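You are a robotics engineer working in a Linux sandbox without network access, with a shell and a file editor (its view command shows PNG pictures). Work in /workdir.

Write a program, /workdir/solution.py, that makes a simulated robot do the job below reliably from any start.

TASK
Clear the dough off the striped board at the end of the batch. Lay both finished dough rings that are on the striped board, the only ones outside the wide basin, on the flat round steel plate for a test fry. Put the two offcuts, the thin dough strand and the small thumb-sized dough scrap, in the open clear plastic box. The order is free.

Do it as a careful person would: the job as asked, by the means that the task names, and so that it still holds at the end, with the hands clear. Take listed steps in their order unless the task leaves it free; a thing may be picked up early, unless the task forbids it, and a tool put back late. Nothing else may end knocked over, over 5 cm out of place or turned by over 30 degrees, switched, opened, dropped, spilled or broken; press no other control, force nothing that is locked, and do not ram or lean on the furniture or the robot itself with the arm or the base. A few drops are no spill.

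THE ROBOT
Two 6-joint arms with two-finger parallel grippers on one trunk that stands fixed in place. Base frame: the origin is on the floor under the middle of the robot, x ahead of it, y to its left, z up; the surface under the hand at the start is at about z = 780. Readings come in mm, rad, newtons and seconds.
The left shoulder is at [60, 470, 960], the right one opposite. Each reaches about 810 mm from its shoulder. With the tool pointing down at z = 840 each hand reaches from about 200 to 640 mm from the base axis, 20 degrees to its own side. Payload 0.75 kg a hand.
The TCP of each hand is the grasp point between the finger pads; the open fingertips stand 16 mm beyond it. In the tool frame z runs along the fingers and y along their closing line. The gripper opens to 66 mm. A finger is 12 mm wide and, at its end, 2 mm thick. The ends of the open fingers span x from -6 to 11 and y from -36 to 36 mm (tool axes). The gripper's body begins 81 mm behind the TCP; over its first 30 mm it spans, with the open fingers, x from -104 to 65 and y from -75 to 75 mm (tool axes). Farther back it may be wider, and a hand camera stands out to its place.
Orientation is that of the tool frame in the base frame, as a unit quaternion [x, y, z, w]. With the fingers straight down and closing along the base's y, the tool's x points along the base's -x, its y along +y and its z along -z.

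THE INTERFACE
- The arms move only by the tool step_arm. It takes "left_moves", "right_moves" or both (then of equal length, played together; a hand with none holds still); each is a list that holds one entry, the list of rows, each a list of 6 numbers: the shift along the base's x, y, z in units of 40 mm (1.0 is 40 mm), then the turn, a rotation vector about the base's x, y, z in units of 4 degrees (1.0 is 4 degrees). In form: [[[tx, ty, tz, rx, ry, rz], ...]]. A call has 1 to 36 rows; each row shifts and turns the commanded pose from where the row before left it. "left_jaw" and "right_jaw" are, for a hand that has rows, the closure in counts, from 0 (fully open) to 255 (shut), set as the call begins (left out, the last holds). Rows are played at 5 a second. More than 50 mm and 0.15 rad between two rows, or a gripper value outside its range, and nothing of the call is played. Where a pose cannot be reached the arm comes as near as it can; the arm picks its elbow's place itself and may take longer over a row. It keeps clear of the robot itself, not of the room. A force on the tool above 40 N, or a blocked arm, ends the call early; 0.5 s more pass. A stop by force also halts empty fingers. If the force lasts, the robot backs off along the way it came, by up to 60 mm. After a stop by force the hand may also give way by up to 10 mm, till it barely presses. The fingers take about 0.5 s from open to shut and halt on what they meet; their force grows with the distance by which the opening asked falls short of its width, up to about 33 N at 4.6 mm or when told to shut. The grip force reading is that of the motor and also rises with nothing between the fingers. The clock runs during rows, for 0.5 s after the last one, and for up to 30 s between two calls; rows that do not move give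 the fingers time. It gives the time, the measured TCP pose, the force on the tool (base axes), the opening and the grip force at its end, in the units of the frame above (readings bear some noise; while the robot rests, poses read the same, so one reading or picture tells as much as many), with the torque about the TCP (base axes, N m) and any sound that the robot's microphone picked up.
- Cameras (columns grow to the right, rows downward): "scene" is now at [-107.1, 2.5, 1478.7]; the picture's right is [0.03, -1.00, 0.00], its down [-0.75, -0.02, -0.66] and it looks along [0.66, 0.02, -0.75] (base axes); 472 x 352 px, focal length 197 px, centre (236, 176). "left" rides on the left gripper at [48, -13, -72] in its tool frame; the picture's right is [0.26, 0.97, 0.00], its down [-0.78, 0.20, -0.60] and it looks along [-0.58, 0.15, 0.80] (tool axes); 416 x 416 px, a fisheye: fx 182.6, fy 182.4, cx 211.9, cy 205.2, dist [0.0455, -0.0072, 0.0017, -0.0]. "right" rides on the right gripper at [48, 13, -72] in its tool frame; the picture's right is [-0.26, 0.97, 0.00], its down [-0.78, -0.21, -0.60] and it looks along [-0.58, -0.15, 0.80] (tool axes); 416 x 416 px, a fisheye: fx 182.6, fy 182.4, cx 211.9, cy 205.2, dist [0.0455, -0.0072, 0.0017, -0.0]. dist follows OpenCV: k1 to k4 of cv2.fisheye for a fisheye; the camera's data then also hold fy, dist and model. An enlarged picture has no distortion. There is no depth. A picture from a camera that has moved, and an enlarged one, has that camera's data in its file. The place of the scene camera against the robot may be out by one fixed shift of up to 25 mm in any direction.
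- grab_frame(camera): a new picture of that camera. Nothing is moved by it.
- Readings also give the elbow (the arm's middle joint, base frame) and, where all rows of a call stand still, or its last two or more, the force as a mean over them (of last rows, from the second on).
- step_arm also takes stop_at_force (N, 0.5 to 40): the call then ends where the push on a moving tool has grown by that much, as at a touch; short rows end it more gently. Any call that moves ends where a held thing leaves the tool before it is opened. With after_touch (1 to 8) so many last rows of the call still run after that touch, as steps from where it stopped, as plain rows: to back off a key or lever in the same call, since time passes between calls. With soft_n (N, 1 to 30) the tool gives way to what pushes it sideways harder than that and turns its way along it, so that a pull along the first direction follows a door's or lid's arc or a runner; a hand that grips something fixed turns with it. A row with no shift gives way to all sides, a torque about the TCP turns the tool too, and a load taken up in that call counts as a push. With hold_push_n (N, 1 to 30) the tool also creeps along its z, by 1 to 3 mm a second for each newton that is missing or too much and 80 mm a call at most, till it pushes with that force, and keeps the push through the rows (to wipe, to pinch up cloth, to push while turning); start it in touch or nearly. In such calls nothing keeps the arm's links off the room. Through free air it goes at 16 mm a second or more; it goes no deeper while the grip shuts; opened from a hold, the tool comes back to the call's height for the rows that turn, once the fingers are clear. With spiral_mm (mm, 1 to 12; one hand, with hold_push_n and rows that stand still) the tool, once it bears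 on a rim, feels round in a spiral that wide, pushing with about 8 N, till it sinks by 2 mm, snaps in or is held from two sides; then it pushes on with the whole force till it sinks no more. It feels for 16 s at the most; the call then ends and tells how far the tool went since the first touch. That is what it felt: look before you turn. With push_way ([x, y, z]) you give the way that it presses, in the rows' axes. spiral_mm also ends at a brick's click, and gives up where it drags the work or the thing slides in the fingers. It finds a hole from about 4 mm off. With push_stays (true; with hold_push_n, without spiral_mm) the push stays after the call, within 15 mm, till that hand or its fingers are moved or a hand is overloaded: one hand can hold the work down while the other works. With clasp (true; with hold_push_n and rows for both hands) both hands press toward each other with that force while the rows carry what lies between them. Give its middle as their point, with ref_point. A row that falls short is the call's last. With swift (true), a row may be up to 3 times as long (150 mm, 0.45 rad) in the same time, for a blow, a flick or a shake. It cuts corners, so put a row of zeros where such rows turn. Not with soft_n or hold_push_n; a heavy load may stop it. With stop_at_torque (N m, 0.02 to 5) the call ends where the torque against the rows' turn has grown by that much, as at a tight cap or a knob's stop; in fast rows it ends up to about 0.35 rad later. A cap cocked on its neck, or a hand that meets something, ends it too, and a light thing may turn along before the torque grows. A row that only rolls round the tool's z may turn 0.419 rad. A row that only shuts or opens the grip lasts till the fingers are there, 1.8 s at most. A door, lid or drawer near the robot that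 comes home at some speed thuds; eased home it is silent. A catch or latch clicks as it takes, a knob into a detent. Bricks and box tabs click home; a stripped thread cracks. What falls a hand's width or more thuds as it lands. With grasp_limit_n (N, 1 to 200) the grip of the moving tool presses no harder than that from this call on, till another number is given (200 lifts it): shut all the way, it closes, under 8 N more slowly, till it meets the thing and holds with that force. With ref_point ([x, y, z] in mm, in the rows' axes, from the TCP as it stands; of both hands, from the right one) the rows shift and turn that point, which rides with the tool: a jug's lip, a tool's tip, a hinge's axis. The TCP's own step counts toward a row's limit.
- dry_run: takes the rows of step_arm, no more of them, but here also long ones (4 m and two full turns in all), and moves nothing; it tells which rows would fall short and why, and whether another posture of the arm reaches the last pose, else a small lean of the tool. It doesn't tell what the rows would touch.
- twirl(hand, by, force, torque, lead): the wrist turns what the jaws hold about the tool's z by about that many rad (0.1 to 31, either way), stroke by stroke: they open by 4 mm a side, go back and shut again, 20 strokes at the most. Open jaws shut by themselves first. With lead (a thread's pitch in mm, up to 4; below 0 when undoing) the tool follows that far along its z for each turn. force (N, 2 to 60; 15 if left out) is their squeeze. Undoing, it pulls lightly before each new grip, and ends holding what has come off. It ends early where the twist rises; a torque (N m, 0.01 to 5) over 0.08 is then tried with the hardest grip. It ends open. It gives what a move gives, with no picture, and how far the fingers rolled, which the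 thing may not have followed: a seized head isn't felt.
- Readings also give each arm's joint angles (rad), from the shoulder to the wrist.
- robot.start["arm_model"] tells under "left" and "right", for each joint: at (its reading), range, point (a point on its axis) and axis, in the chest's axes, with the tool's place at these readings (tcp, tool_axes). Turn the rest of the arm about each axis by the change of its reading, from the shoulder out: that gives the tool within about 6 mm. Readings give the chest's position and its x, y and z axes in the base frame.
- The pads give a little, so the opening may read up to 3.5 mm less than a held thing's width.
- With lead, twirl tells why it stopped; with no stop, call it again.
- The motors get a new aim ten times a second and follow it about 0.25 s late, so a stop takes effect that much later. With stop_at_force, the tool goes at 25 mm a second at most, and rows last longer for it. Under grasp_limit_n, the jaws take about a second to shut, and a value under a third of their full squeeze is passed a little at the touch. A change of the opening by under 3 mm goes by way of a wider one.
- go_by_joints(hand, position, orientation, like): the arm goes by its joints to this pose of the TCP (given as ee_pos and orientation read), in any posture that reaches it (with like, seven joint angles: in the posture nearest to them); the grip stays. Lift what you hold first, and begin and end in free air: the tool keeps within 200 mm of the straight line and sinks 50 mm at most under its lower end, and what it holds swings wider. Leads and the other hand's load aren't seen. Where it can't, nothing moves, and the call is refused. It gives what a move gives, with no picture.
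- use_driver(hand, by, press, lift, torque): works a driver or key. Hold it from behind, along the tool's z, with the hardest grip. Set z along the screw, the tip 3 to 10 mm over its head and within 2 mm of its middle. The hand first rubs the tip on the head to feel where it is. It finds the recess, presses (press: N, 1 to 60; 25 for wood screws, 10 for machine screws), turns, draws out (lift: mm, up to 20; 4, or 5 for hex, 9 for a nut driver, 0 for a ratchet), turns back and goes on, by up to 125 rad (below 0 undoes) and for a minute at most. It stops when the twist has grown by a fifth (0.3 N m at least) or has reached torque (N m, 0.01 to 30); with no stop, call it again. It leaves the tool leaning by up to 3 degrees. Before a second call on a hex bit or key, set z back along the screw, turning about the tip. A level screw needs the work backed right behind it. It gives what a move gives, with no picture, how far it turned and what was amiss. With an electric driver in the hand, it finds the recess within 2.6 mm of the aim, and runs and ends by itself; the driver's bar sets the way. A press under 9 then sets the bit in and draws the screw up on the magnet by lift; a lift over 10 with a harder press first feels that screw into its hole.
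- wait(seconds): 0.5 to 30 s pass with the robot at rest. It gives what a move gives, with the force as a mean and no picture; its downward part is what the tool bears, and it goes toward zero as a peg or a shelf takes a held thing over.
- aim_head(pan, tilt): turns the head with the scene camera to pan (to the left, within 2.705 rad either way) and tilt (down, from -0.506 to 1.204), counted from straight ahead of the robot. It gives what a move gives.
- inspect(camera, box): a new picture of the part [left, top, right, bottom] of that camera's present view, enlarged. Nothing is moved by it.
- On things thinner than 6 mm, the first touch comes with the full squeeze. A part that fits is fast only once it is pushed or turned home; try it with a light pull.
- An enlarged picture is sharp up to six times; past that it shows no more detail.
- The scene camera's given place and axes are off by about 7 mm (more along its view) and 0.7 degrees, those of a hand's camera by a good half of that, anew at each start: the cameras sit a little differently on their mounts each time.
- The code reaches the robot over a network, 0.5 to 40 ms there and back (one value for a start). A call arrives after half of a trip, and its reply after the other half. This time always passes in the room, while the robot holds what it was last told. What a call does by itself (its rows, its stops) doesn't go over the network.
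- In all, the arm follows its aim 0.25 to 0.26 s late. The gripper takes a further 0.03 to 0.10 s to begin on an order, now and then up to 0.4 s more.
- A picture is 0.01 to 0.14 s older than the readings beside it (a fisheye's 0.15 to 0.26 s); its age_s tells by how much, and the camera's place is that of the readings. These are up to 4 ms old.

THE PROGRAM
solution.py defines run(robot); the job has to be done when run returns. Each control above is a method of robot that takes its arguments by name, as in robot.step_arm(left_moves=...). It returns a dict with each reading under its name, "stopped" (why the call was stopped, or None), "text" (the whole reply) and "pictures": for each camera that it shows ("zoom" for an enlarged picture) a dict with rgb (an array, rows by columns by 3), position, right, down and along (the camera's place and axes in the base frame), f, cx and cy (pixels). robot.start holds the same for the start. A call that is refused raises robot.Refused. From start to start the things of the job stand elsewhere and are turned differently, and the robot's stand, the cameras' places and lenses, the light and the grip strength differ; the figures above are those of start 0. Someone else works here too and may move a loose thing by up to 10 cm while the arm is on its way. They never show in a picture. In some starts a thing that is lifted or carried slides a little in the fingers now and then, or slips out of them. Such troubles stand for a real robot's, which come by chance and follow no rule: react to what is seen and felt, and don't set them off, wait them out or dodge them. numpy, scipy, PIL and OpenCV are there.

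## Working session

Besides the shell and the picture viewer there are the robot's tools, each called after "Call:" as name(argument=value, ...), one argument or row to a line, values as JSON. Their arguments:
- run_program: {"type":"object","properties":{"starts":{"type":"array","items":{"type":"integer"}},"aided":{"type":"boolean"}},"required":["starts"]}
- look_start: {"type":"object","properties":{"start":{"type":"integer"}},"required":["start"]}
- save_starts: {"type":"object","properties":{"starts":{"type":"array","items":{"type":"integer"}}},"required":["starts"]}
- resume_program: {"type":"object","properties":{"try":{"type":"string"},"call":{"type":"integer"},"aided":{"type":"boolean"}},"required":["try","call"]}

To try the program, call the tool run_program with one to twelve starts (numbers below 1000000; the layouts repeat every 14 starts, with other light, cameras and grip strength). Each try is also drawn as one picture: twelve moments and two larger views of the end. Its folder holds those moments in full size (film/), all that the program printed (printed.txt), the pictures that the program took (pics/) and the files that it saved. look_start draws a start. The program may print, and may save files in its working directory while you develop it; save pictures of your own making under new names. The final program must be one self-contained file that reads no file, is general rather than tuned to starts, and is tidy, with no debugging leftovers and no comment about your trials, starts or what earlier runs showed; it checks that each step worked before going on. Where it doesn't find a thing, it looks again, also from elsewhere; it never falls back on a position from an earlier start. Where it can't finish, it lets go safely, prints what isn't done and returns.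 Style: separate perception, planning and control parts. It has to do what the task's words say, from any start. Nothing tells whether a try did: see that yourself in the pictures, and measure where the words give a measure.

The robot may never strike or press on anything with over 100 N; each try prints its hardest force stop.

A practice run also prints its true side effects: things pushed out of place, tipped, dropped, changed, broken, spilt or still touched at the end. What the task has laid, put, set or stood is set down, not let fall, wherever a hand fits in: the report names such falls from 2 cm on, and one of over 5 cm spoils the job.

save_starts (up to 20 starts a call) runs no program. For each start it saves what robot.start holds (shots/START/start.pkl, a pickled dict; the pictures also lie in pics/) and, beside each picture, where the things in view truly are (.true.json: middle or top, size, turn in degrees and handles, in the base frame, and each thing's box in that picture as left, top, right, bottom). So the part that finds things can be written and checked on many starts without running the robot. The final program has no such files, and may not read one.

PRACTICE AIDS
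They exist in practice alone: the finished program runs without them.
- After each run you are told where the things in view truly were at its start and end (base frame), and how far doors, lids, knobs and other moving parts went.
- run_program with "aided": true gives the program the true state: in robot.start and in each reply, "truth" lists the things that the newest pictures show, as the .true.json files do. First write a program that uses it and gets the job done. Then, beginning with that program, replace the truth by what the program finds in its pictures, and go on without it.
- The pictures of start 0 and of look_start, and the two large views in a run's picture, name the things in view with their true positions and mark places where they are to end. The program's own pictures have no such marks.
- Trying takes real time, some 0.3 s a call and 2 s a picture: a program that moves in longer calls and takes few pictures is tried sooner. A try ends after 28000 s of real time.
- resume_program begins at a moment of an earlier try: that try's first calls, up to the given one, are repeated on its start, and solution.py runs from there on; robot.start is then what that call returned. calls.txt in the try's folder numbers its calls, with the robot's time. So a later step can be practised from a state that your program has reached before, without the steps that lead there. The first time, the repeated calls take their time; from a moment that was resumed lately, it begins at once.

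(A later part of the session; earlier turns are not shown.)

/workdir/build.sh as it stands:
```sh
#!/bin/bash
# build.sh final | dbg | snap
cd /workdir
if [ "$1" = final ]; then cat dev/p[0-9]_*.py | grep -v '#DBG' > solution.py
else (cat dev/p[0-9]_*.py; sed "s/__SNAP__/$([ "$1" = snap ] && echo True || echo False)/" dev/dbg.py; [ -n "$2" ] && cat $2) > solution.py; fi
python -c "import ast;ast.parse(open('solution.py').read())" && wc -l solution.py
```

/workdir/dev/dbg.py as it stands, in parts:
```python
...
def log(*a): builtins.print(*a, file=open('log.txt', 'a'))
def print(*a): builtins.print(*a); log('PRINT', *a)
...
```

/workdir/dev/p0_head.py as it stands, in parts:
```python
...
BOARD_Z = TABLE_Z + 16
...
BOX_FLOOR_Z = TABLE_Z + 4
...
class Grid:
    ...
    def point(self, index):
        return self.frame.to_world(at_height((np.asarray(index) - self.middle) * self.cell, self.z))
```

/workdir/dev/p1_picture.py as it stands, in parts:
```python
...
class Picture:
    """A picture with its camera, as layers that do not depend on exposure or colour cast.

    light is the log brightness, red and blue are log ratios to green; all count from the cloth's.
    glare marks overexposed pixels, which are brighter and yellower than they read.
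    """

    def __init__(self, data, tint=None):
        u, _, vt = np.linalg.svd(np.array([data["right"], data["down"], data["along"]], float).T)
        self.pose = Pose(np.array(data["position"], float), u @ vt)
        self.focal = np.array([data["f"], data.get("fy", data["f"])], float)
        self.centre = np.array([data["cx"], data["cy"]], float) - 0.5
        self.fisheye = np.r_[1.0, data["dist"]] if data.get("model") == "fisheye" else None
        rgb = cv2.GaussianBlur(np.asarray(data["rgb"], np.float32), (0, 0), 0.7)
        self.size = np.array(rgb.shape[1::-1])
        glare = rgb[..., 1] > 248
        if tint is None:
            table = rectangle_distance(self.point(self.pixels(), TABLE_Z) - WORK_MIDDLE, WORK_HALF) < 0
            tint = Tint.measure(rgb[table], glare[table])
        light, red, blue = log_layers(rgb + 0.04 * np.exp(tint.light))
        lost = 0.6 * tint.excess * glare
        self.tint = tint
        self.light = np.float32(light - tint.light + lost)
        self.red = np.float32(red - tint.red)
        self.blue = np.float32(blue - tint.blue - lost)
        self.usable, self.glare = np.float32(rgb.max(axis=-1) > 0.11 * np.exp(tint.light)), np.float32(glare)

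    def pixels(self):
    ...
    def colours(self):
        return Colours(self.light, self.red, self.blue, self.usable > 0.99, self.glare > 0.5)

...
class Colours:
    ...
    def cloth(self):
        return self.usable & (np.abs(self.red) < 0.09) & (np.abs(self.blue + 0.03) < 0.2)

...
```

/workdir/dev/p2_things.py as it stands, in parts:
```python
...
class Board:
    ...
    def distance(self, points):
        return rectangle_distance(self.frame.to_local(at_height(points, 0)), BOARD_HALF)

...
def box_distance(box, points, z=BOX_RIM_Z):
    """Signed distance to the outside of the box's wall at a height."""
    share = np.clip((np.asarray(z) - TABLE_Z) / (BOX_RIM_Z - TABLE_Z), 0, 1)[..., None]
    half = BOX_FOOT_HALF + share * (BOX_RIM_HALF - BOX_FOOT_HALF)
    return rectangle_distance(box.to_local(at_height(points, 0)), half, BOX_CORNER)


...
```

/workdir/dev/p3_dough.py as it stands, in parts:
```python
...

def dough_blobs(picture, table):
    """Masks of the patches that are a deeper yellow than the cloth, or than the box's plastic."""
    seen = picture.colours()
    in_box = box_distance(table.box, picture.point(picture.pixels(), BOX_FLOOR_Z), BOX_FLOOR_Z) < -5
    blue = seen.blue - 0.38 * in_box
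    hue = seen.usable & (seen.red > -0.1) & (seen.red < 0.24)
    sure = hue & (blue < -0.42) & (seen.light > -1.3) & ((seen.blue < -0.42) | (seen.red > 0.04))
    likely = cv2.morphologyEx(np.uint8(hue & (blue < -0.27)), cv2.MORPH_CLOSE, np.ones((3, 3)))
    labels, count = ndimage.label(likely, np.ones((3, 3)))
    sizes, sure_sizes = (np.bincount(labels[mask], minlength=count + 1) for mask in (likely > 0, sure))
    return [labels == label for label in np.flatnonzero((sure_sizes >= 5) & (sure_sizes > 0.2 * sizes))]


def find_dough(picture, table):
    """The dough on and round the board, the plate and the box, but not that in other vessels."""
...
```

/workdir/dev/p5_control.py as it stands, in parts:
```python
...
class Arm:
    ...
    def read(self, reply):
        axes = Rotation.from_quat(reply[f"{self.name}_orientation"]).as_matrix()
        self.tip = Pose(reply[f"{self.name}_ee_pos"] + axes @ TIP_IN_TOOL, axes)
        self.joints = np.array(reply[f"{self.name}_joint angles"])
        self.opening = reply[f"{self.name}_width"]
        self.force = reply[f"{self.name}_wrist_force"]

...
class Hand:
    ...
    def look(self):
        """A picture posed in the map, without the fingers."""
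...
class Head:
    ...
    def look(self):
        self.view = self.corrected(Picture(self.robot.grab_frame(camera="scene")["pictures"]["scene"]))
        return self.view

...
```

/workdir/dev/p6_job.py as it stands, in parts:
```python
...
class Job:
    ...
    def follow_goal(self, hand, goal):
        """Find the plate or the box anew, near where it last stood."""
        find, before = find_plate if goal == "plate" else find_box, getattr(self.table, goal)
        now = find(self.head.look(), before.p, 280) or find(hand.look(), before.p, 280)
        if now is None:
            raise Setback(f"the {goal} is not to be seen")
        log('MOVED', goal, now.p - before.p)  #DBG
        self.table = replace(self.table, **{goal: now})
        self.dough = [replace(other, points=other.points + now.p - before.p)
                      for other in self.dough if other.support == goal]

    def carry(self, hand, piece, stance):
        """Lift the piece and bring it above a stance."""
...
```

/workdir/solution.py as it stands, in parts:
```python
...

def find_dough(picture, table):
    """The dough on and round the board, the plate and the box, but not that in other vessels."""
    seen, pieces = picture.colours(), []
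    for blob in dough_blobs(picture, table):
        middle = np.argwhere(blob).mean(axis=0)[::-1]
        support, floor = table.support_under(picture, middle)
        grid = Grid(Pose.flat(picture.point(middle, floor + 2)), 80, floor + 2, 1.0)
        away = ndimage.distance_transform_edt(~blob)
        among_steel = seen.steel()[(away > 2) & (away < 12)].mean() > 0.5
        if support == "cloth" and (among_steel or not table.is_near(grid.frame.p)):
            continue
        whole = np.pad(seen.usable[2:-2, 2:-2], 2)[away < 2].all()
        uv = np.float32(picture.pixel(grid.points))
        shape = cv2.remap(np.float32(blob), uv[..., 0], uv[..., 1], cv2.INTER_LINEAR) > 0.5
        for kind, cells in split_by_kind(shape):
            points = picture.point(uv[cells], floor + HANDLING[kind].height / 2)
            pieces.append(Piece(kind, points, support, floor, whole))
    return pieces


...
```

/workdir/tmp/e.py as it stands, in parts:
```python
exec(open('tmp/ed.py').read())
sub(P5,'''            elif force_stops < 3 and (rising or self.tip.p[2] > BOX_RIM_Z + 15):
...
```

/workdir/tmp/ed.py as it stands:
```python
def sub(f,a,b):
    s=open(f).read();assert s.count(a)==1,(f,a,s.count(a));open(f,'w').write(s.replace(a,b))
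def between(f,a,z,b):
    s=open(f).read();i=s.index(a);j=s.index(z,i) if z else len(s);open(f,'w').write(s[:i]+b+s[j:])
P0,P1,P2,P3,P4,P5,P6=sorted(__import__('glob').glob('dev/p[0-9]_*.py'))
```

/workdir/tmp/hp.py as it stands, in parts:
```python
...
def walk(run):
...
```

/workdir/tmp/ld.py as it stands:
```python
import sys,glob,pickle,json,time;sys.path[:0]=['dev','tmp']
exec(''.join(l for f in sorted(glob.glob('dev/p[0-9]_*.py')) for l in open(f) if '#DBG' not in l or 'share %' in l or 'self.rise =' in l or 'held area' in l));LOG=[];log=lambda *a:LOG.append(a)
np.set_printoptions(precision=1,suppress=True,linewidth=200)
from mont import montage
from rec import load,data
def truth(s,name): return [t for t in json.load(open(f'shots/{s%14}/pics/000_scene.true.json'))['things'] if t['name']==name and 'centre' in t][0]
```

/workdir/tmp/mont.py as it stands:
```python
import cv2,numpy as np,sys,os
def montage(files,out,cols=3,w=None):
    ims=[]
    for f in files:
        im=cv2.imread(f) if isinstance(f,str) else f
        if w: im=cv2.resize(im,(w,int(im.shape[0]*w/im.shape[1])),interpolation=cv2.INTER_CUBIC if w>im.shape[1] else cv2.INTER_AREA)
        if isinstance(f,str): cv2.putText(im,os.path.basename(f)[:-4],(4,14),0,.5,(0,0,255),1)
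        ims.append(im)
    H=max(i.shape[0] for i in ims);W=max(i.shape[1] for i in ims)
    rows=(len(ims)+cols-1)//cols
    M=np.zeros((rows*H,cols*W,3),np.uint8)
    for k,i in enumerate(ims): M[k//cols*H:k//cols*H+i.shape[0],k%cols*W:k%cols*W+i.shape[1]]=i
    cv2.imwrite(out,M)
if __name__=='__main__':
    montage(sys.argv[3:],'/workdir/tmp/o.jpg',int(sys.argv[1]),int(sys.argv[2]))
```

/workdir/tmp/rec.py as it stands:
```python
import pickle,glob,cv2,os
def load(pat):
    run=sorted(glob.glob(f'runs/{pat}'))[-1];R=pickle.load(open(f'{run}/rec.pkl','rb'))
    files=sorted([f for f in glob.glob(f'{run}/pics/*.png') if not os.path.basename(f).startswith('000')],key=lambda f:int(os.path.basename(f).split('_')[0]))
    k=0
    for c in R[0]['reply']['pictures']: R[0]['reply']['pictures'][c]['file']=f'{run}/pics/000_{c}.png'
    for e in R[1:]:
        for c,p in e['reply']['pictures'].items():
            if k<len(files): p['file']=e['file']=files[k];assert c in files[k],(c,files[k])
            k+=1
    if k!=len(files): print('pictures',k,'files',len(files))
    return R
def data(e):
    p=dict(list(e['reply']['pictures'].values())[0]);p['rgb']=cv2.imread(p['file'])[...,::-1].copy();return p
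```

View /workdir/tmp/o.jpg

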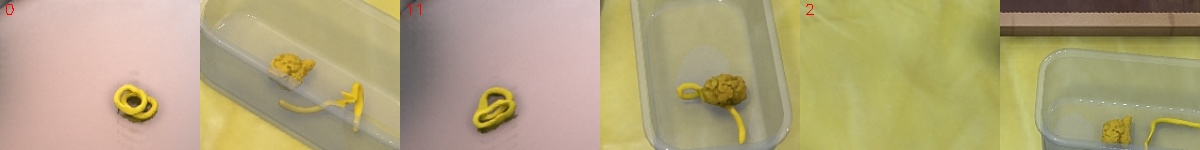

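```bash
cd /workdir && cat tmp/gs.py; for r in 03 04 05; do python tmp/gs.py scrap "$r*" | cut -c1-125; done | tail -75
```

```text
import glob,sys,re,numpy as np
num=lambda s:[float(x) for x in re.findall(r'-?\d+\.?\d*',s)]
for pat in sys.argv[2:]:
  for run in sorted(glob.glob('runs/'+pat)):
    try: L=open(run+'/log.txt').read()
    except: continue
    for part in L.split('===== ')[1:]:
        ls=part.split('\n');kind=ls[0].split()[0]
        if kind not in sys.argv[1]: continue
        lean=float(re.search(r'lean (-?\d+)',ls[0]).group(1))
        ag=[l for l in ls if l.startswith('at grasp')]
        if not ag: continue
        a=num(ag[0]);i=ls.index(ag[0]);J=[]
        for l in ls[i:]:
            if l.startswith('  jaws'): J.append(num(l))
            if l.startswith('held'): break
        held=[num(l)[0] for l in ls[i:] if l.startswith('held')][:2]
        if not J: continue
        touch=796+a[2]+5.1*abs(np.sin(np.radians(lean)))
        print(run[5:],kind,'lean %2d w %.1f off %.1f %.1f'%(lean,a[3],a[0],a[1]),'rise %.1f'%(J[-1][5]-touch),'cmd',J[0][1],[j[2] for j in J],held,'FAIL' if 'Setback' in part else '','STUCK'*part.count('STUCK'))
033_start218 scrap lean  0 w 22.4 off 0.1 -0.6 rise -0.3 cmd 16.8 [16.5] [351.0, 353.0]  
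033_start257 scrap lean  0 w 23.2 off 0.7 -0.8 rise 0.2 cmd 17.4 [17.5] [328.75, 336.0]  
033_start310 scrap lean  0 w 22.7 off 0.9 -1.2 rise 0.0 cmd 17.0 [16.7] [327.5, 360.5]  
033_start311 scrap lean  0 w 22.2 off 0.2 0.0 rise -0.2 cmd 16.6 [16.5] [348.5, 373.75]  
033_start313 scrap lean  0 w 31.9 off 0.7 0.8 rise 1.2 cmd 24.0 [23.9] [332.75, 322.0]  
033_start314 scrap lean  0 w 22.1 off -1.6 0.6 rise 0.3 cmd 16.6 [16.2] [296.5, 318.75]  
033_start315 scrap lean  0 w 21.7 off 0.4 0.4 rise -0.1 cmd 16.3 [16.3] [339.0, 365.25]  
041_start313 scrap lean  0 w 22.2 off 1.7 1.4 rise 0.0 cmd 16.6 [19.4, 16.7] [337.0, 371.75]  
041_start407 scrap lean  0 w 21.7 off -0.7 -1.7 rise -0.1 cmd 16.3 [16.1] [301.25, 314.5]  
041_start453 scrap lean  0 w 22.5 off -0.6 -1.1 rise 0.2 cmd 16.9 [17.1] [304.75, 344.75]  
041_start459 scrap lean  0 w 21.7 off 0.3 -0.1 rise -0.2 cmd 16.3 [21.9, 18.4, 14.7, 16.6] [319.25, 336.0]  
041_start496 scrap lean  0 w 21.4 off 0.7 -2.5 rise 0.2 cmd 16.0 [16.1] [246.25, 272.0]  
041_start497 scrap lean  0 w 20.8 off 0.9 -0.2 rise -0.2 cmd 15.6 [15.7] [348.75, 332.75]  
043_start218 scrap lean  0 w 22.7 off -0.5 -1.3 rise 0.0 cmd 17.0 [17.4] [312.25, 322.0]  
043_start311 scrap lean  0 w 21.3 off 0.0 -0.4 rise 0.3 cmd 15.9 [16.2] [300.0, 341.5]  
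043_start312 scrap lean  0 w 22.1 off -0.0 -0.6 rise -0.2 cmd 16.6 [15.9] [319.75, 309.75]  
043_start313 scrap lean  0 w 23.4 off -0.9 1.2 rise 0.2 cmd 17.6 [17.3] [310.0, 341.0]  
043_start316 scrap lean  0 w 21.2 off -1.6 0.4 rise 0.3 cmd 15.9 [19.2, 15.8] [295.25, 324.25]  STUCK
043_start459 scrap lean  0 w 24.7 off 0.7 1.8 rise 0.2 cmd 18.5 [18.6] [345.0, 344.75]  
043_start497 scrap lean  0 w 21.1 off -0.8 -1.8 rise 0.4 cmd 15.8 [15.5] [302.5, 330.5]  
043_start6 scrap lean  0 w 21.7 off -1.8 -3.0 rise 0.1 cmd 16.3 [16.5] [305.5, 302.25]  
048_start218 scrap lean  0 w 22.4 off 0.5 -0.9 rise 0.1 cmd 27.0 [27.0, 23.5, 19.7, 22.3] [309.0, 315.25]  
048_start309 scrap lean  0 w 21.1 off 0.8 0.7 rise 0.1 cmd 26.0 [25.9, 22.3, 19.4, 15.8] [363.0, 355.25]  
048_start312 scrap lean  0 w 22.0 off -1.0 0.5 rise -0.3 cmd 26.7 [27.0, 23.2, 19.4, 16.5] [287.0, 271.5] FAIL 
048_start313 scrap lean  0 w 22.4 off -0.6 0.3 rise 0.4 cmd 27.0 [27.0, 23.4, 20.3, 16.7] [295.0, 332.0]  
048_start316 scrap lean  0 w 22.0 off -0.0 -1.2 rise 0.1 cmd 26.7 [26.9, 23.0, 17.8, 16.3] [306.25, 323.5]  
048_start453 scrap lean  0 w 21.5 off -0.4 0.6 rise 0.3 cmd 26.3 [26.9, 23.0, 20.2, 14.6] [265.75, 279.75]  
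048_start497 scrap lean  0 w 20.8 off 0.5 -0.5 rise 0.0 cmd 25.8 [25.9, 22.2, 19.2, 13.8] [299.5, 324.75]  
051_start1000 scrap lean  0 w 20.7 off -1.5 -0.2 rise 0.0 cmd 15.5 [15.4] [274.5, 306.0]  
051_start1001 scrap lean  0 w 22.0 off -0.6 0.3 rise 0.0 cmd 16.5 [16.3] [291.25, 319.5]  
051_start1002 scrap lean  0 w 21.4 off 0.1 -0.6 rise 0.2 cmd 16.0 [17.7, 19.4, 15.8] [304.5, 318.0]  
051_start1003 scrap lean  0 w 20.7 off 0.6 -1.0 rise -0.1 cmd 15.5 [18.2, 15.5] [331.0, 335.75]  
051_start1004 scrap lean  0 w 20.8 off -1.1 0.3 rise 0.6 cmd 15.6 [15.3] [297.25, 303.5]  
051_start312 scrap lean  0 w 22.0 off -0.3 1.3 rise 0.0 cmd 16.5 [20.0, 16.5] [20.0, 0.0] FAIL 
051_start312 scrap lean  0 w 19.9 off 0.6 0.8 rise -0.1 cmd 14.9 [15.1] [12.25, 0.0] FAIL 
051_start312 scrap lean  0 w 21.5 off 1.1 0.1 rise -0.1 cmd 16.1 [16.2] [362.25, 346.25]  
052_start0 scrap lean  0 w 26.8 off -0.2 0.8 rise -0.1 cmd 20.1 [20.4] [291.75, 332.75]  
052_start11 scrap lean  0 w 23.5 off 0.6 -0.0 rise 0.2 cmd 17.6 [17.8] [4.75] FAIL 
052_start11 scrap lean  0 w 25.5 off 0.5 -0.7 rise 0.0 cmd 19.1 [19.0] [0.0] FAIL 
052_start11 scrap lean  0 w 29.5 off -0.7 0.6 rise 0.4 cmd 22.1 [21.8] [214.0, 197.5]  
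052_start2 scrap lean  0 w 26.7 off 0.8 0.8 rise -0.1 cmd 20.1 [21.1, 20.8] [329.25, 355.5]  
```

```bash
cd /workdir && cat tmp/rv.py; sed -n 424,471p runs/052_start11/log.txt | cut -c1-150; ls runs/052_start11/pics | head -5; ls runs/052_start11
```

```text
exec(open('tmp/ld.py').read())
ims=[]
for a in sys.argv[1:]:
    run,k=a.split(':');R=load(run);part=open(glob.glob(f'runs/{run}')[0]+'/log.txt').read().split('===== ')[int(k)]
    ids=[int(l.split()[1]) for l in part.split('\n') if l.startswith('  pic') and 'hold' in l][:4]
    print(a);print('\n'.join(l[:110] for l in part.split('\n') if l.startswith(('  jaws','  lift','ODD','cling'))))
    for i in (ids+ids[-1:]*4)[:4]:
        im=cv2.imread(R[i]['file']);h=im.shape[0];im=im[h//6:-h//6,h//6:-h//6].copy();cv2.putText(im,f"{run[9:]}:{i}",(4,28),0,1,(0,0,255),2);ims.append(im)
montage(ims,'tmp/o.jpg',4,280)
===== scrap right [ 495.2 -205.5  796. ] yaw 51 lean 0 w 27.9
  mv r 18 [ 494.4 -207.3  914.9] err [ 1.9  0.4 -7.4] [-0.6  0.7 -0.1] sl [ 1.1 -0.5] F [-18.1, -8.6, -3.1] w 45.1
  pic 230 ['right'] 
  share 0.97 260
locate [ 494.3 -199.7  907.4] shift [-2.   7.1 -0.1] twist [ 3.9  2.5 -2.6] level 1.2
  mv r 4 [ 497.2 -212.6  860.1] err [-2.6  0.5 -0.6] [ 0.   0.3 -0.3] sl [1.1 0.5] F [2.3, 2.6, 6.7] w 45.1
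  pic 232 ['right'] 
  share 0.97 208
locate [ 493.  -205.3  859.6] shift [-1.6  6.9  0.1] twist [ 3.8  2.7 -3. ] level 0.1
seen [1.2 0.1 0. ] width 24.7 647
  mv r 3 [ 498.  -212.3  834.9] err [ 0.5 -2.3  1.1] [0.1 0.2 0.1] sl [1.1 0.5] F [2.3, 3.2, 5.8] w 42.1
  pic 234 ['right'] 
  share 0.96 177
locate [ 496.9 -207.8  835.9] shift [-1.6  6.8 -0.1] twist [ 3.7  2.7 -3.1] level 0.2
seen [ 0.5 -0.2  0. ] width 24.6 668
  mv r 1 [ 498.5 -212.4  825.1] err [-1.4  1.  -0.5] [-0.2 -0.2 -0. ] sl [1.1 0.5] F [3.7, 1.3, 6.3] w 42.1
  pic 236 ['right'] 
  share 0.95 172
locate [ 495.4 -205.   824.6] shift [-1.7  6.4 -0. ] twist [ 3.5  2.6 -3.2] level -0.5
seen [-0.6  0.4  0. ] width 23.5 679
  pic 237 ['scene'] 
  board score 0.86
board again [-2.3 -0.4  0. ] -1.7983222934642422
  mv r 5 [ 498.  -211.5  802. ] err [-0.   0.   0.6] [-0.1 -0.1 -0. ] sl [1.1 0.5] F [4.2, 3.4, 5.5] w 42.1
  mv r 1 [ 497.9 -211.5  800.6] err [ 0.   0.2 -0.3] [-0.  0. -0.] sl [1.1 0.5] F [2.4, 2.0, 5.4] w 42.1
  touch 4.3 0.0
  mv r 1 [ 497.9 -211.3  798.3] err [0.2 0.1 0.4] [0.1 0.1 0. ] sl [1.1 0.5] F [4.1, 1.9, 6.5] w 42.1
  touch 2.7 0.4
  mv r 1 [ 498.1 -211.2  796.7] err [ 0.2 -0.4 -0.2] [ 0.  0. -0.] sl [1.1 0.5] F [4.0, 2.4, 5.2] w 42.1
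  touch 0.5 0.2
  mv r 1 [ 498.3 -211.6  794.5] err [0.1 0.  1.8] [-0.  0. -0.] sl [1.1 0.5] F [3.2, 1.6, 9.4] w 42.1
  touch 0.3 2.0
  mv r 1 [ 498.4 -211.6  794.3] err [0.2 0.  1.8] [ 0.  -0.1  0.1] sl [1.1 0.5] F [9.6, 5.3, 13.9] w 42.1
  touch 0.1 3.8
at grasp [ 0.6 -0.   0.2] width 23.5
  mv r 1 [ 498.5 -211.6  797. ] err [-1.3 -0.7 -0.5] [-0.3  0.3 -0. ] sl [0.8 0.4] F [-10.6, -5.8, 1.4] w 42.1
  lift 0.3
  jaws 7 17.6 17.8 [ 495.5 -206.3  796.4] [-1.5, 1.1, 1.3]
FAKE box [ 13.3 -73.8]
  mv r 7 [ 497.3 -212.7  865. ] err [5.  1.6 1.8] [ 0.4 -0.5 -0.2] sl [-1.1 -0.5] F [-1.3, -0.4, -8.9] w 17.8
  pic 248 ['zoom'] hold
held area 4.75
  mv r 9 [ 498.  -211.5  818. ] err [-4.7 -0.9 -2.6] [-0.  -0.1  0.3] sl [1.1 0.5] F [3.8, 1.9, 4.3] w 17.8
  jaws 200 35.8 35.8 [ 491.1 -206.4  814.3] [-4.5, -3.1, 2.7]
  mv r 6 [ 492.8 -212.7  849.4] err [3.7 2.8 2.2] [ 0.1 -0.3  0.4] sl [-1.1 -0.5] F [-2.1, -0.8, -8.2] w 35.8
  pic 252 ['zoom'] hold
  mv r 4 [ 496.5 -209.9  890.4] err [0.4 0.4 0.6] [-0.   0.1 -0.1] sl [-1.1 -0.5] F [-0.3, -1.3, -9.0] w 35.8
PRINT Setback: the scrap is not in the fingers
000_left.json
000_left.png
000_right.json
000_right.png
000_scene.json
calls.txt
film
film.png
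log.txt
pics
printed.txt
rec.pkl
solution.py
```

```bash
cd /workdir && cat tmp/ld.py; cat > tmp/v.py <<'E'
exec(open('tmp/ld.py').read())
ims=[]
for a in sys.argv[1:]:
    run,k=a.split(':');R=load(run);part=open(glob.glob(f'runs/{run}')[0]+'/log.txt').read().split('===== ')[int(k)]
    P=[(int(l.split()[1]),l) for l in part.split('\n') if l.startswith('  pic')]
    n=[j for j,(i,l) in enumerate(P) if 'scene' in l][0]
    ids=[P[n-3][0],P[n-1][0]]+[i for i,l in P if 'hold' in l][:2]
    for i in ids:
        im=cv2.imread(R[i]['file'])
        if 'zoom' not in R[i]['file']: im=cv2.resize(im[105:275,130:300],(420,420),interpolation=cv2.INTER_CUBIC)
        cv2.putText(im,f"{run[9:]}:{i}",(4,28),0,1,(0,0,255),2);ims.append(im)
montage(ims,'tmp/o.jpg',4,280)
E
python tmp/v.py 052_start11:6 052_start11:7 051_start312:4 051_start312:5
```

```text
import sys,glob,pickle,json,time;sys.path[:0]=['dev','tmp']
exec(''.join(l for f in sorted(glob.glob('dev/p[0-9]_*.py')) for l in open(f) if '#DBG' not in l or 'share %' in l or 'self.rise =' in l or 'held area' in l));LOG=[];log=lambda *a:LOG.append(a)
np.set_printoptions(precision=1,suppress=True,linewidth=200)
from mont import montage
from rec import load,data
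def truth(s,name): return [t for t in json.load(open(f'shots/{s%14}/pics/000_scene.true.json'))['things'] if t['name']==name and 'centre' in t][0]
```

View /workdir/tmp/o.jpg

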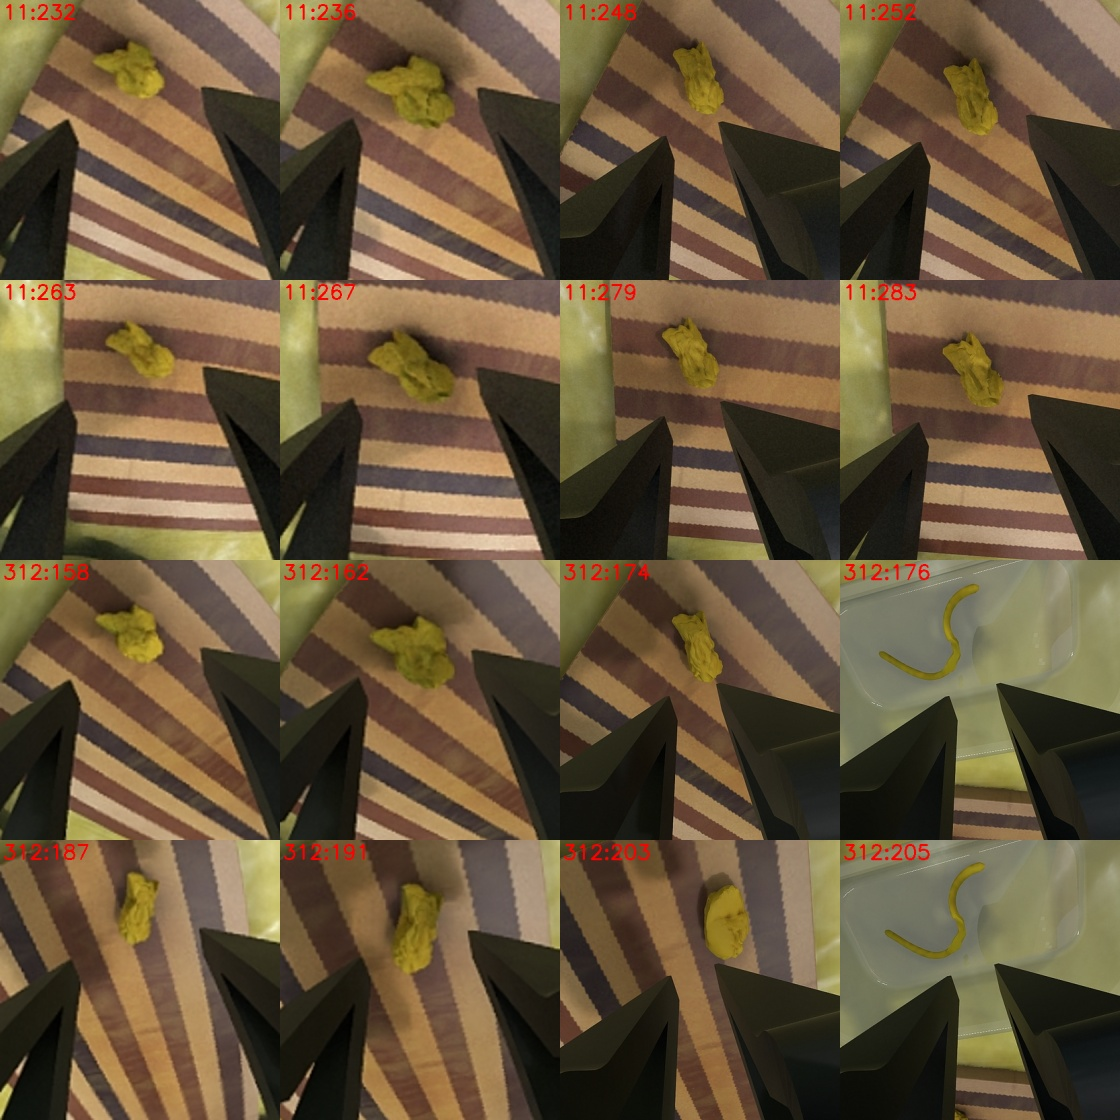

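```bash
cd /workdir && sed -n 130,172p runs/052_start0/log.txt | grep -v -E "score" | cut -c1-170; cat > tmp/v1.py <<'E'
exec(open('tmp/ld.py').read())
R=load(sys.argv[1]);ims=[]
for i in sys.argv[2:]:
    im=cv2.imread(R[int(i)]['file']);cv2.putText(im,i,(4,28),0,1,(0,0,255),2);ims.append(im)
montage(ims,'tmp/o.jpg',min(3,len(ims)),416)
E
```

```text
  pic 72 ['zoom'] 
VIEWS [[('strand', 'board', 606, 1, [537, -201]), ('scrap', 'board', 753, 1, [491, -281]), ('ring', 'board', 308, 1, [474, -51])], [('ring', 'board', 321, 1, [474, -51]),
===== ring right [473.8 -50.6 796. ] yaw 95 lean 21 w 23.5
  mv r 23 [484.2 -45.1 910.8] err [ 1.2 -1.3 -9.7] [-1.2  0.8 -0.1] sl [ 1.1 -0.5] F [-21.9, -17.7, -2.8] w 40.8
  pic 74 ['right'] 
  share 0.89 188
locate [475.9 -53.2 900.2] shift [-9.4 -6.8 -0.9] twist [-1.6 -2.3  0.9] level -0.2
  mv r 5 [482.9 -41.1 849.8] err [-1.7 -0.9 -1.2] [0.2 0.2 0. ] sl [1.1 0.5] F [5.4, 1.8, 5.5] w 40.8
  pic 76 ['right'] 
  share 0.88 156
locate [473.  -48.4 848.1] shift [-8.2 -6.3 -0.5] twist [-1.7 -2.4  1.1] level 0.1
PRINT Setback: the ring is not where it was seen
  mv r 4 [481.3 -42.  911.5] err [ 1.7  2.8 -0.6] [0.1 0.2 0.1] sl [-1.1 -0.5] F [17.5, 13.3, -2.0] w 40.8
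  mv r 22 [ 270. -320. 1085.] err [-0.4 -1.5 10.7] [-1.7 -1.3  1. ] sl [-1.1  0.5] F [10.1, 8.6, 5.2] w 40.8
  pic 79 ['scene'] 
  pic 80 ['zoom'] 
  share 1.00 118
TABLE [ 532.6 -169.7] [388.3 108.5] [ 312.5 -319.5] 49 rise -10.8
  pic 81 ['zoom'] 
  pic 82 ['zoom'] 
VIEWS [[('strand', 'board', 611, 1, [537, -201]), ('scrap', 'board', 738, 1, [491, -280]), ('ring', 'board', 304, 1, [474, -51])], [('ring', 'board', 311, 1, [474, -50]),
===== ring right [473.9 -50.6 796. ] yaw 95 lean 22 w 23.6
  mv r 22 [481.8 -41.6 913.4] err [ 0.7 -0.4 -7.9] [-0.7  0.7 -0.2] sl [ 1.1 -0.5] F [-13.1, -10.8, 1.0] w 40.8
  pic 84 ['right'] 
  share 0.89 180
locate [474.  -49.2 904.6] shift [-8.5 -7.2 -0.8] twist [-1.5 -2.2  0.8] level -0.2
  mv r 5 [482.1 -40.8 849.7] err [-1.9 -1.8 -2.5] [-0.   0.4 -0. ] sl [1.1 0.5] F [4.1, 2.1, 5.8] w 40.8
  pic 86 ['right'] 
  share 0.84 153
locate [471.7 -49.1 846.5] shift [-8.5 -6.5 -0.7] twist [-1.5 -2.3  1.2] level 0.3
  mv r 2 [482.1 -41.4 824.6] err [-0.2 -0.4  0.8] [-0.  -0.1  0.1] sl [1.1 0.5] F [4.2, 1.8, 6.1] w 40.8
  pic 88 ['right'] 
  share 0.84 137
locate [473.4 -47.6 825. ] shift [-8.5 -5.8 -0.4] twist [-1.6 -2.2  1.1] level -0.1
seen [ 0.5 -0.1  0. ] width 24.4 258
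  mv r 1 [482.6 -42.2 814.3] err [-0.6  0.6 -0.4] [-0.  -0.   0.4] sl [1.1 0.5] F [2.9, 3.0, 5.2] w 40.8
  pic 90 ['right'] 
  share 0.87 132
locate [472.8 -47.4 813.1] shift [-9.2 -5.8 -0.8] twist [-1.8 -2.2  1.2] level -0.2
seen [0.1 1.3 0. ] width 24.4 320
```

```bash
cd /workdir && python tmp/v1.py 052_start0 76 88 90
```

```text
(no output)
```

View /workdir/tmp/o.jpg

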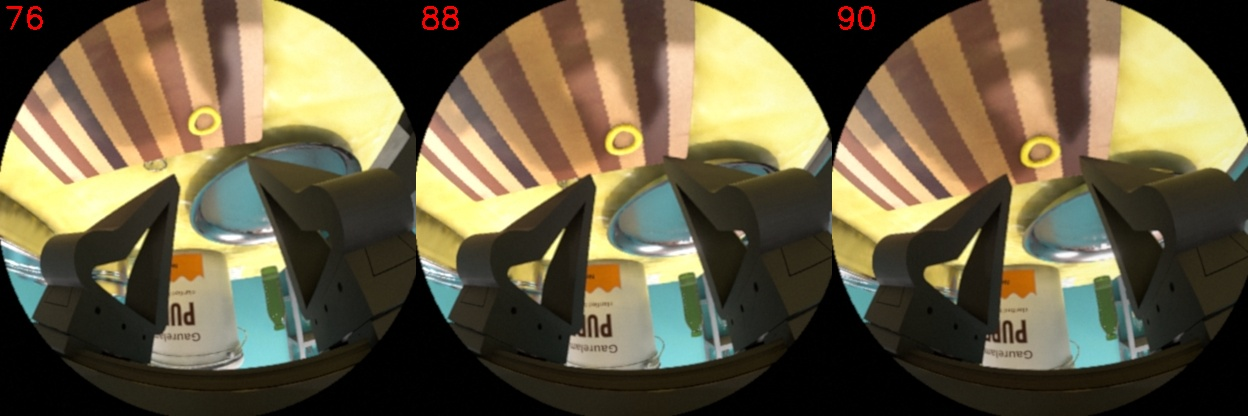

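```bash
cd /workdir && cat dev/rec.py 2>/dev/null || cat tmp/rec.py; cat > tmp/c.py <<'E'
exec(open('tmp/ld.py').read())
np.set_printoptions(precision=2)
R=load('052_start0')
k=[i for i,r in enumerate(R) if r['name']=='grab_frame' and r['kw']['camera']=='right'][0]
t=Picture(data(R[k])).tint;print(k,t)
for i in (76,88,90):
    d=data(R[i]);p=Picture(d,t);print(i,Picture(d).tint)
    if i==76:
        for u in range(184,200): print(u,d['rgb'][121,u],p.light[121,u].round(2),p.red[121,u].round(2),p.blue[121,u].round(2),p.glare[121,u])
        print(d['rgb'][80,300],p.blue[80,300])
E
python tmp/c.py
```

```text
import pickle,glob,cv2,os
def load(pat):
    run=sorted(glob.glob(f'runs/{pat}'))[-1];R=pickle.load(open(f'{run}/rec.pkl','rb'))
    files=sorted([f for f in glob.glob(f'{run}/pics/*.png') if not os.path.basename(f).startswith('000')],key=lambda f:int(os.path.basename(f).split('_')[0]))
    k=0
    for c in R[0]['reply']['pictures']: R[0]['reply']['pictures'][c]['file']=f'{run}/pics/000_{c}.png'
    for e in R[1:]:
        for c,p in e['reply']['pictures'].items():
            if k<len(files): p['file']=e['file']=files[k];assert c in files[k],(c,files[k])
            k+=1
    if k!=len(files): print('pictures',k,'files',len(files))
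    return R
def data(e):
    p=dict(list(e['reply']['pictures'].values())[0]);p['rgb']=cv2.imread(p['file'])[...,::-1].copy();return p
9 Tint(light=np.float32(5.48746), red=np.float32(0.041363716), blue=np.float32(-0.4775653), excess=0.0)
76 Tint(light=np.float32(5.4870872), red=np.float32(0.06599712), blue=np.float32(-0.5093653), excess=np.float64(0.04775662362213051))
184 [152  97  76] -0.61 0.37 0.25 0.0
185 [151  96  74] -0.61 0.37 0.23 0.0
186 [149  98  68] -0.6 0.34 0.13 0.0
187 [156 109  60] -0.5 0.27 -0.06 0.0
188 [192 155  71] -0.28 0.16 -0.22 0.0
189 [239 212  95] -0.06 0.07 -0.28 0.0
190 [255 243 106] 0.05 0.01 -0.29 0.0
191 [255 254 114] 0.08 -0.03 -0.28 1.0
192 [255 255 120] 0.09 -0.04 -0.24 1.0
193 [255 253 123] 0.07 -0.02 -0.21 0.0
194 [248 231 115] 0.01 0.03 -0.18 0.0
195 [216 186  94] -0.13 0.1 -0.15 0.0
196 [187 146  78] -0.26 0.17 -0.07 0.0
197 [199 152  98] -0.26 0.21 0.06 0.0
198 [215 164 115] -0.21 0.22 0.13 0.0
199 [221 168 119] -0.18 0.22 0.15 0.0
[254 251 166] 0.08339071
88 Tint(light=np.float32(5.5016456), red=np.float32(0.05625391), blue=np.float32(-0.49617577), excess=np.float64(0.017660569544982074))
90 Tint(light=np.float32(5.4881287), red=np.float32(0.045440912), blue=np.float32(-0.47724438), excess=0.0)
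```

```bash
cd /workdir && python - <<'E'
exec(open('tmp/ed.py').read())
between(P3,"def dough_blobs(","    likely = cv2",'''def dough_blobs(picture, table):
    """Masks of the patches that are a deeper yellow than the cloth. Dough looks paler through the
    box's plastic, and where the picture is overexposed."""
    seen, pixels = picture.colours(), picture.pixels()
    in_box = box_distance(table.box, picture.point(pixels, BOX_FLOOR_Z), BOX_FLOOR_Z) < -5
    on_board = table.board.distance(picture.point(pixels, BOARD_Z)) < -10
    washed_out = np.interp(seen.light + picture.tint.light, np.log([205, 245]), [0, 1])
    blue = seen.blue - 0.38 * in_box - 0.2 * on_board * washed_out
    hue = seen.usable & (seen.red > -0.1) & (seen.red < 0.24)
    sure = hue & (blue < -0.42) & (seen.light > -1.3) & (~in_box | (seen.blue < -0.42) | (seen.red > 0.04))
''')
sub(P6,'''        self.dough = [replace(other, points=other.points + now.p - before.p)
                      for other in self.dough if other.support == goal]
''','''        self.dough = [replace(other, points=other.points + now.p - before.p)
                      for other in self.dough if other.support == goal]
        self.dough += [other for other in find_dough(hand.look(), self.table) if other.whole]
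''')
E
cat tmp/hp.py
```

```text
# helper: iterate over the pictures of a run with the hand state and table as logged
import re
num=lambda s:np.array([float(x) for x in re.findall(r'-?\d+\.?\d*(?:e[-+]\d+)?',s)])
class Rb:
    def __init__(s,R): s.start=dict(R[0]['reply']);s.start['pictures']={c:dict(p,rgb=cv2.imread(p['file'])[...,::-1]) for c,p in R[0]['reply']['pictures'].items()}
    def inspect(s,**k): return {'pictures':{list(s.e['reply']['pictures'])[0]:data(s.e)}}
    grab_frame=inspect
def walk(run):
    R=load(run[5:]);rb=Rb(R);H={n:Hand(rb,n) for n in SIDE};L=open(run+'/log.txt').read().split('\n');h=T=None
    for n,g in H.items():
        g.tint=Picture(data([e for e in R[1:] if e['name']=='grab_frame' and e['kw']['camera']==n][0])).tint
        v=num([l for l in L if l.startswith('calib '+n) and 'None' not in l][-1]);g.mount=g.mount.moved(v[:3],v[3:]*DEG)
    for l in L:
        if l.startswith('TABLE'): v=num(l);T=Table(Board(Pose.flat(v[:2],90*DEG)),Pose.flat(v[2:4]),Pose.flat(v[4:6],v[6]*DEG))
        if l.startswith('====='): h=H[l.split()[2]]
        if l.startswith('locate ['): v=num(l);h.shift,h.twist=v[3:6],v[6:9]*DEG
        if l.startswith('  pic') and h:
            i=int(l.split()[1]);j=max(k for k in range(i) if R[k]['name']=='step_arm');h.arm.read(R[j]['reply']);rb.e=R[i]
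            yield i,R[i],h,T
```

```bash
cd /workdir && cat > tmp/cmp.py <<'E'
exec(open('tmp/ld.py').read());exec(open('tmp/hp.py').read())
from multiprocessing import Pool
new=dough_blobs
s=open('runs/052_start0/solution.py').read();exec(s[s.index('def dough_blobs'):s.index('def find_dough')]);old=dough_blobs
def one(run):
    global dough_blobs
    out=[];n=0
    for i,e,h,T in walk(run):
        if e['name']!='grab_frame' or e['kw']['camera']!=h.name: continue
        p=h.look();res=[];n+=1
        for dough_blobs in (old,new):
            res.append([(q.kind[:3],q.support[:3],q.area) for q in find_dough(p,T) if q.whole])
        a,b=res
        if [x[:2] for x in a]!=[x[:2] for x in b] or any(abs(x[2]-y[2])>0.15*x[2] for x,y in zip(a,b)): out.append(f'{run[5:]} {i} {a} -> {b}'.replace("'",""))
    return n,out
with Pool(8) as P:
    r=P.map(one,sorted(glob.glob('runs/04[13]_*')+glob.glob('runs/05[12]_*')))
print(sum(n for n,_ in r));print('\n'.join(l[:200] for _,o in r for l in o))
E
python tmp/cmp.py 2>&1 | tail -40; ls tmp/*.py | xargs
```

```text
041_start6 148 [(scr, boa, 682)] -> [(str, boa, 703)]
041_start6 156 [(str, boa, 484), (scr, boa, 649)] -> [(scr, boa, 629), (str, boa, 772), (scr, boa, 1059)]
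041_start6 158 [(scr, boa, 657)] -> [(scr, boa, 857)]
041_start6 168 [(str, boa, 486), (scr, boa, 656)] -> [(scr, boa, 923), (str, boa, 598), (scr, boa, 1406)]
041_start6 170 [(str, boa, 661), (scr, boa, 682)] -> []
041_start6 172 [(str, boa, 552), (scr, boa, 676)] -> []
041_start6 180 [(str, boa, 485), (scr, boa, 641)] -> [(scr, boa, 1127), (str, boa, 391), (scr, boa, 1275)]
041_start6 182 [(scr, boa, 693)] -> []
041_start6 190 [(str, boa, 438), (scr, boa, 641)] -> [(str, boa, 898), (scr, boa, 1007)]
041_start6 192 [(scr, boa, 676)] -> [(rin, boa, 140)]
041_start6 200 [(str, boa, 498), (scr, boa, 654)] -> [(scr, boa, 1164), (str, boa, 488), (scr, boa, 1478)]
041_start6 202 [(scr, boa, 691)] -> [(rin, boa, 176), (str, boa, 460)]
041_start6 210 [(str, boa, 448), (scr, boa, 645)] -> [(str, boa, 918), (scr, boa, 1039)]
041_start6 212 [(scr, boa, 701)] -> [(rin, boa, 147)]
041_start6 220 [(str, boa, 526), (scr, boa, 657)] -> []
041_start6 222 [(scr, boa, 680)] -> [(rin, boa, 146)]
041_start6 230 [(str, boa, 545), (scr, boa, 669)] -> []
041_start6 232 [(scr, boa, 658)] -> [(scr, boa, 826)]
041_start6 234 [(scr, boa, 716)] -> [(scr, boa, 833)]
043_start459 19 [(rin, boa, 368), (str, boa, 405), (scr, boa, 608)] -> [(rin, boa, 368), (str, boa, 475), (scr, boa, 608)]
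043_start459 104 [(scr, boa, 686)] -> [(str, boa, 586), (scr, boa, 686)]
043_start6 111 [(str, boa, 477), (scr, boa, 637)] -> [(scr, boa, 570), (str, boa, 358), (scr, boa, 1260)]
043_start6 113 [(scr, boa, 709)] -> [(scr, boa, 1423)]
043_start6 115 [(scr, boa, 796)] -> [(scr, boa, 1822)]
043_start6 117 [(scr, boa, 765)] -> [(scr, boa, 935), (str, boa, 445)]
043_start6 159 [(scr, boa, 651)] -> [(scr, boa, 1215)]
043_start6 161 [(scr, boa, 677)] -> [(scr, boa, 894), (str, boa, 217)]
043_start6 163 [(scr, boa, 719)] -> [(scr, boa, 851)]
043_start6 165 [(scr, boa, 727)] -> [(scr, boa, 907)]
052_start0 19 [] -> [(rin, boa, 227), (rin, boa, 263)]
052_start0 21 [(rin, boa, 263)] -> [(rin, boa, 315)]
052_start0 74 [] -> [(rin, boa, 240)]
052_start0 76 [] -> [(rin, boa, 282)]
052_start0 84 [] -> [(rin, boa, 264)]
052_start0 86 [] -> [(rin, boa, 291)]
052_start0 88 [(rin, boa, 252)] -> [(rin, boa, 324)]
052_start0 140 [(scr, boa, 665)] -> [(str, boa, 427), (scr, boa, 665)]
052_start2 19 [] -> [(rin, boa, 223), (rin, boa, 259)]
052_start2 21 [(rin, boa, 222), (rin, boa, 317)] -> [(rin, boa, 272), (rin, boa, 339)]
052_start2 108 [] -> [(rin, boa, 249)]
tmp/a.py tmp/aug.py tmp/b.py tmp/body.py tmp/c.py tmp/cal.py tmp/cl.py tmp/cmp.py tmp/d.py tmp/e.py tmp/ed.py tmp/end.py tmp/exp.py tmp/exph.py tmp/extra.py tmp/fake.py tmp/fin.py tmp/fr.py tmp/gs.py tmp/hb.py tmp/hb2.py tmp/hd.py tmp/hp.py tmp/jaw.py tmp/ld.py tmp/m.py tmp/mkexp.py tmp/mkres.py tmp/mont.py tmp/pl.py tmp/raw.py tmp/rec.py tmp/reg.py tmp/rv.py tmp/stuck.py tmp/t.py tmp/t6.py tmp/tint.py tmp/tint2.py tmp/tint3.py tmp/v.py tmp/v1.py
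```

```bash
cd /workdir && python - <<'E'
exec(open('tmp/ed.py').read())
sub(P3,'''    washed_out = np.interp(seen.light + picture.tint.light, np.log([205, 245]), [0, 1])
    blue = seen.blue - 0.38 * in_box - 0.2 * on_board * washed_out
''','''    blue = seen.blue - 0.38 * in_box - picture.fading * on_board
''')
sub(P1,'''        self.usable, self.glare = np.float32(rgb.max(axis=-1) > 0.11 * np.exp(tint.light)), np.float32(glare)
''','''        self.usable = np.float32(rgb.max(axis=-1) > 0.11 * np.exp(tint.light))
        self.glare = np.float32(glare)
        self.fading = np.interp(rgb[..., 1], [195, 235], [0, max(0.2 - tint.excess, 0)])
''')
sub(P1,'''    glare marks overexposed pixels, which are brighter and yellower than they read.
''','''    glare marks overexposed pixels, which are brighter and yellower than they read; fading is the
    yellow that very bright pixels may have lost beyond that.
''')
E
python tmp/cmp.py 2>&1 | tail -40
```

```text
690
041_start316 167 [(rin, boa, 210)] -> []
041_start459 104 [(scr, boa, 659)] -> [(str, boa, 565), (scr, boa, 659)]
041_start459 158 [(scr, boa, 614)] -> [(scr, boa, 615), (rin, boa, 145), (str, boa, 204)]
041_start459 193 [(scr, boa, 641), (str, boa, 309), (rin, pla, 194)] -> [(scr, boa, 641), (str, boa, 455), (rin, pla, 194)]
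043_start459 104 [(scr, boa, 686)] -> [(str, boa, 550), (scr, boa, 686)]
052_start0 19 [] -> [(rin, boa, 205), (rin, boa, 239)]
052_start0 21 [(rin, boa, 263)] -> [(rin, boa, 310)]
052_start0 74 [] -> [(rin, boa, 204)]
052_start0 76 [] -> [(rin, boa, 268)]
052_start0 84 [] -> [(rin, boa, 227)]
052_start0 86 [] -> [(rin, boa, 277)]
052_start0 88 [(rin, boa, 252)] -> [(rin, boa, 313)]
052_start2 19 [] -> [(rin, boa, 207), (rin, boa, 254)]
052_start2 21 [(rin, boa, 222), (rin, boa, 317)] -> [(rin, boa, 269), (rin, boa, 332)]
052_start2 108 [] -> [(rin, boa, 225)]
```

```bash
cd /workdir && ./build.sh final && awk 'length>108{print FILENAME":"FNR": "length": "$0}' solution.py; python -m pyflakes solution.py 2>&1 | head; python - <<'E'
import ast,re,collections
s=open('/workdir/solution.py').read();t=ast.parse(s)
names=set()
for n in ast.walk(t):
    if isinstance(n,(ast.FunctionDef,ast.ClassDef)): names.add(n.name)
    if isinstance(n,ast.Name) and isinstance(n.ctx,ast.Store): names.add(n.id)
    if isinstance(n,ast.Attribute) and isinstance(n.ctx,ast.Store): names.add(n.attr)
    if isinstance(n,ast.alias): names.add(n.asname or n.name)
    if isinstance(n,ast.arg): names.add(n.arg)
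print([n for n in names if len(re.findall(r'\b'+n+r'\b',s))<2])
for f in ast.walk(t):
    if isinstance(f,ast.FunctionDef):
        loads={n.id for n in ast.walk(f) if isinstance(n,ast.Name) and isinstance(n.ctx,ast.Load)}
        st={n.id for n in ast.walk(f) if isinstance(n,ast.Name) and isinstance(n.ctx,ast.Store)}|{a.arg for a in f.args.args}
        u=st-loads-{'_','self'}
        if u: print(f.name,u)
E
```

```text
1461 solution.py
solution.py:998: 113:         return np.r_[goal.to_world(-TIP_IN_TOOL) - start.to_world(-TIP_IN_TOOL), turn_vector(goal.R @ start.R.T)]
solution.py:1228: 109:         reply = self.robot.inspect(camera="scene", box=[int(v) for v in np.r_[middle - half, middle + half]])
solution.py:1282: 118:                 return [picture] + [self.head.close_up(frame.p, 0.21) for frame in (self.table.plate, self.table.box)]
python3.13: No module named pyflakes
['__matmul__']
```

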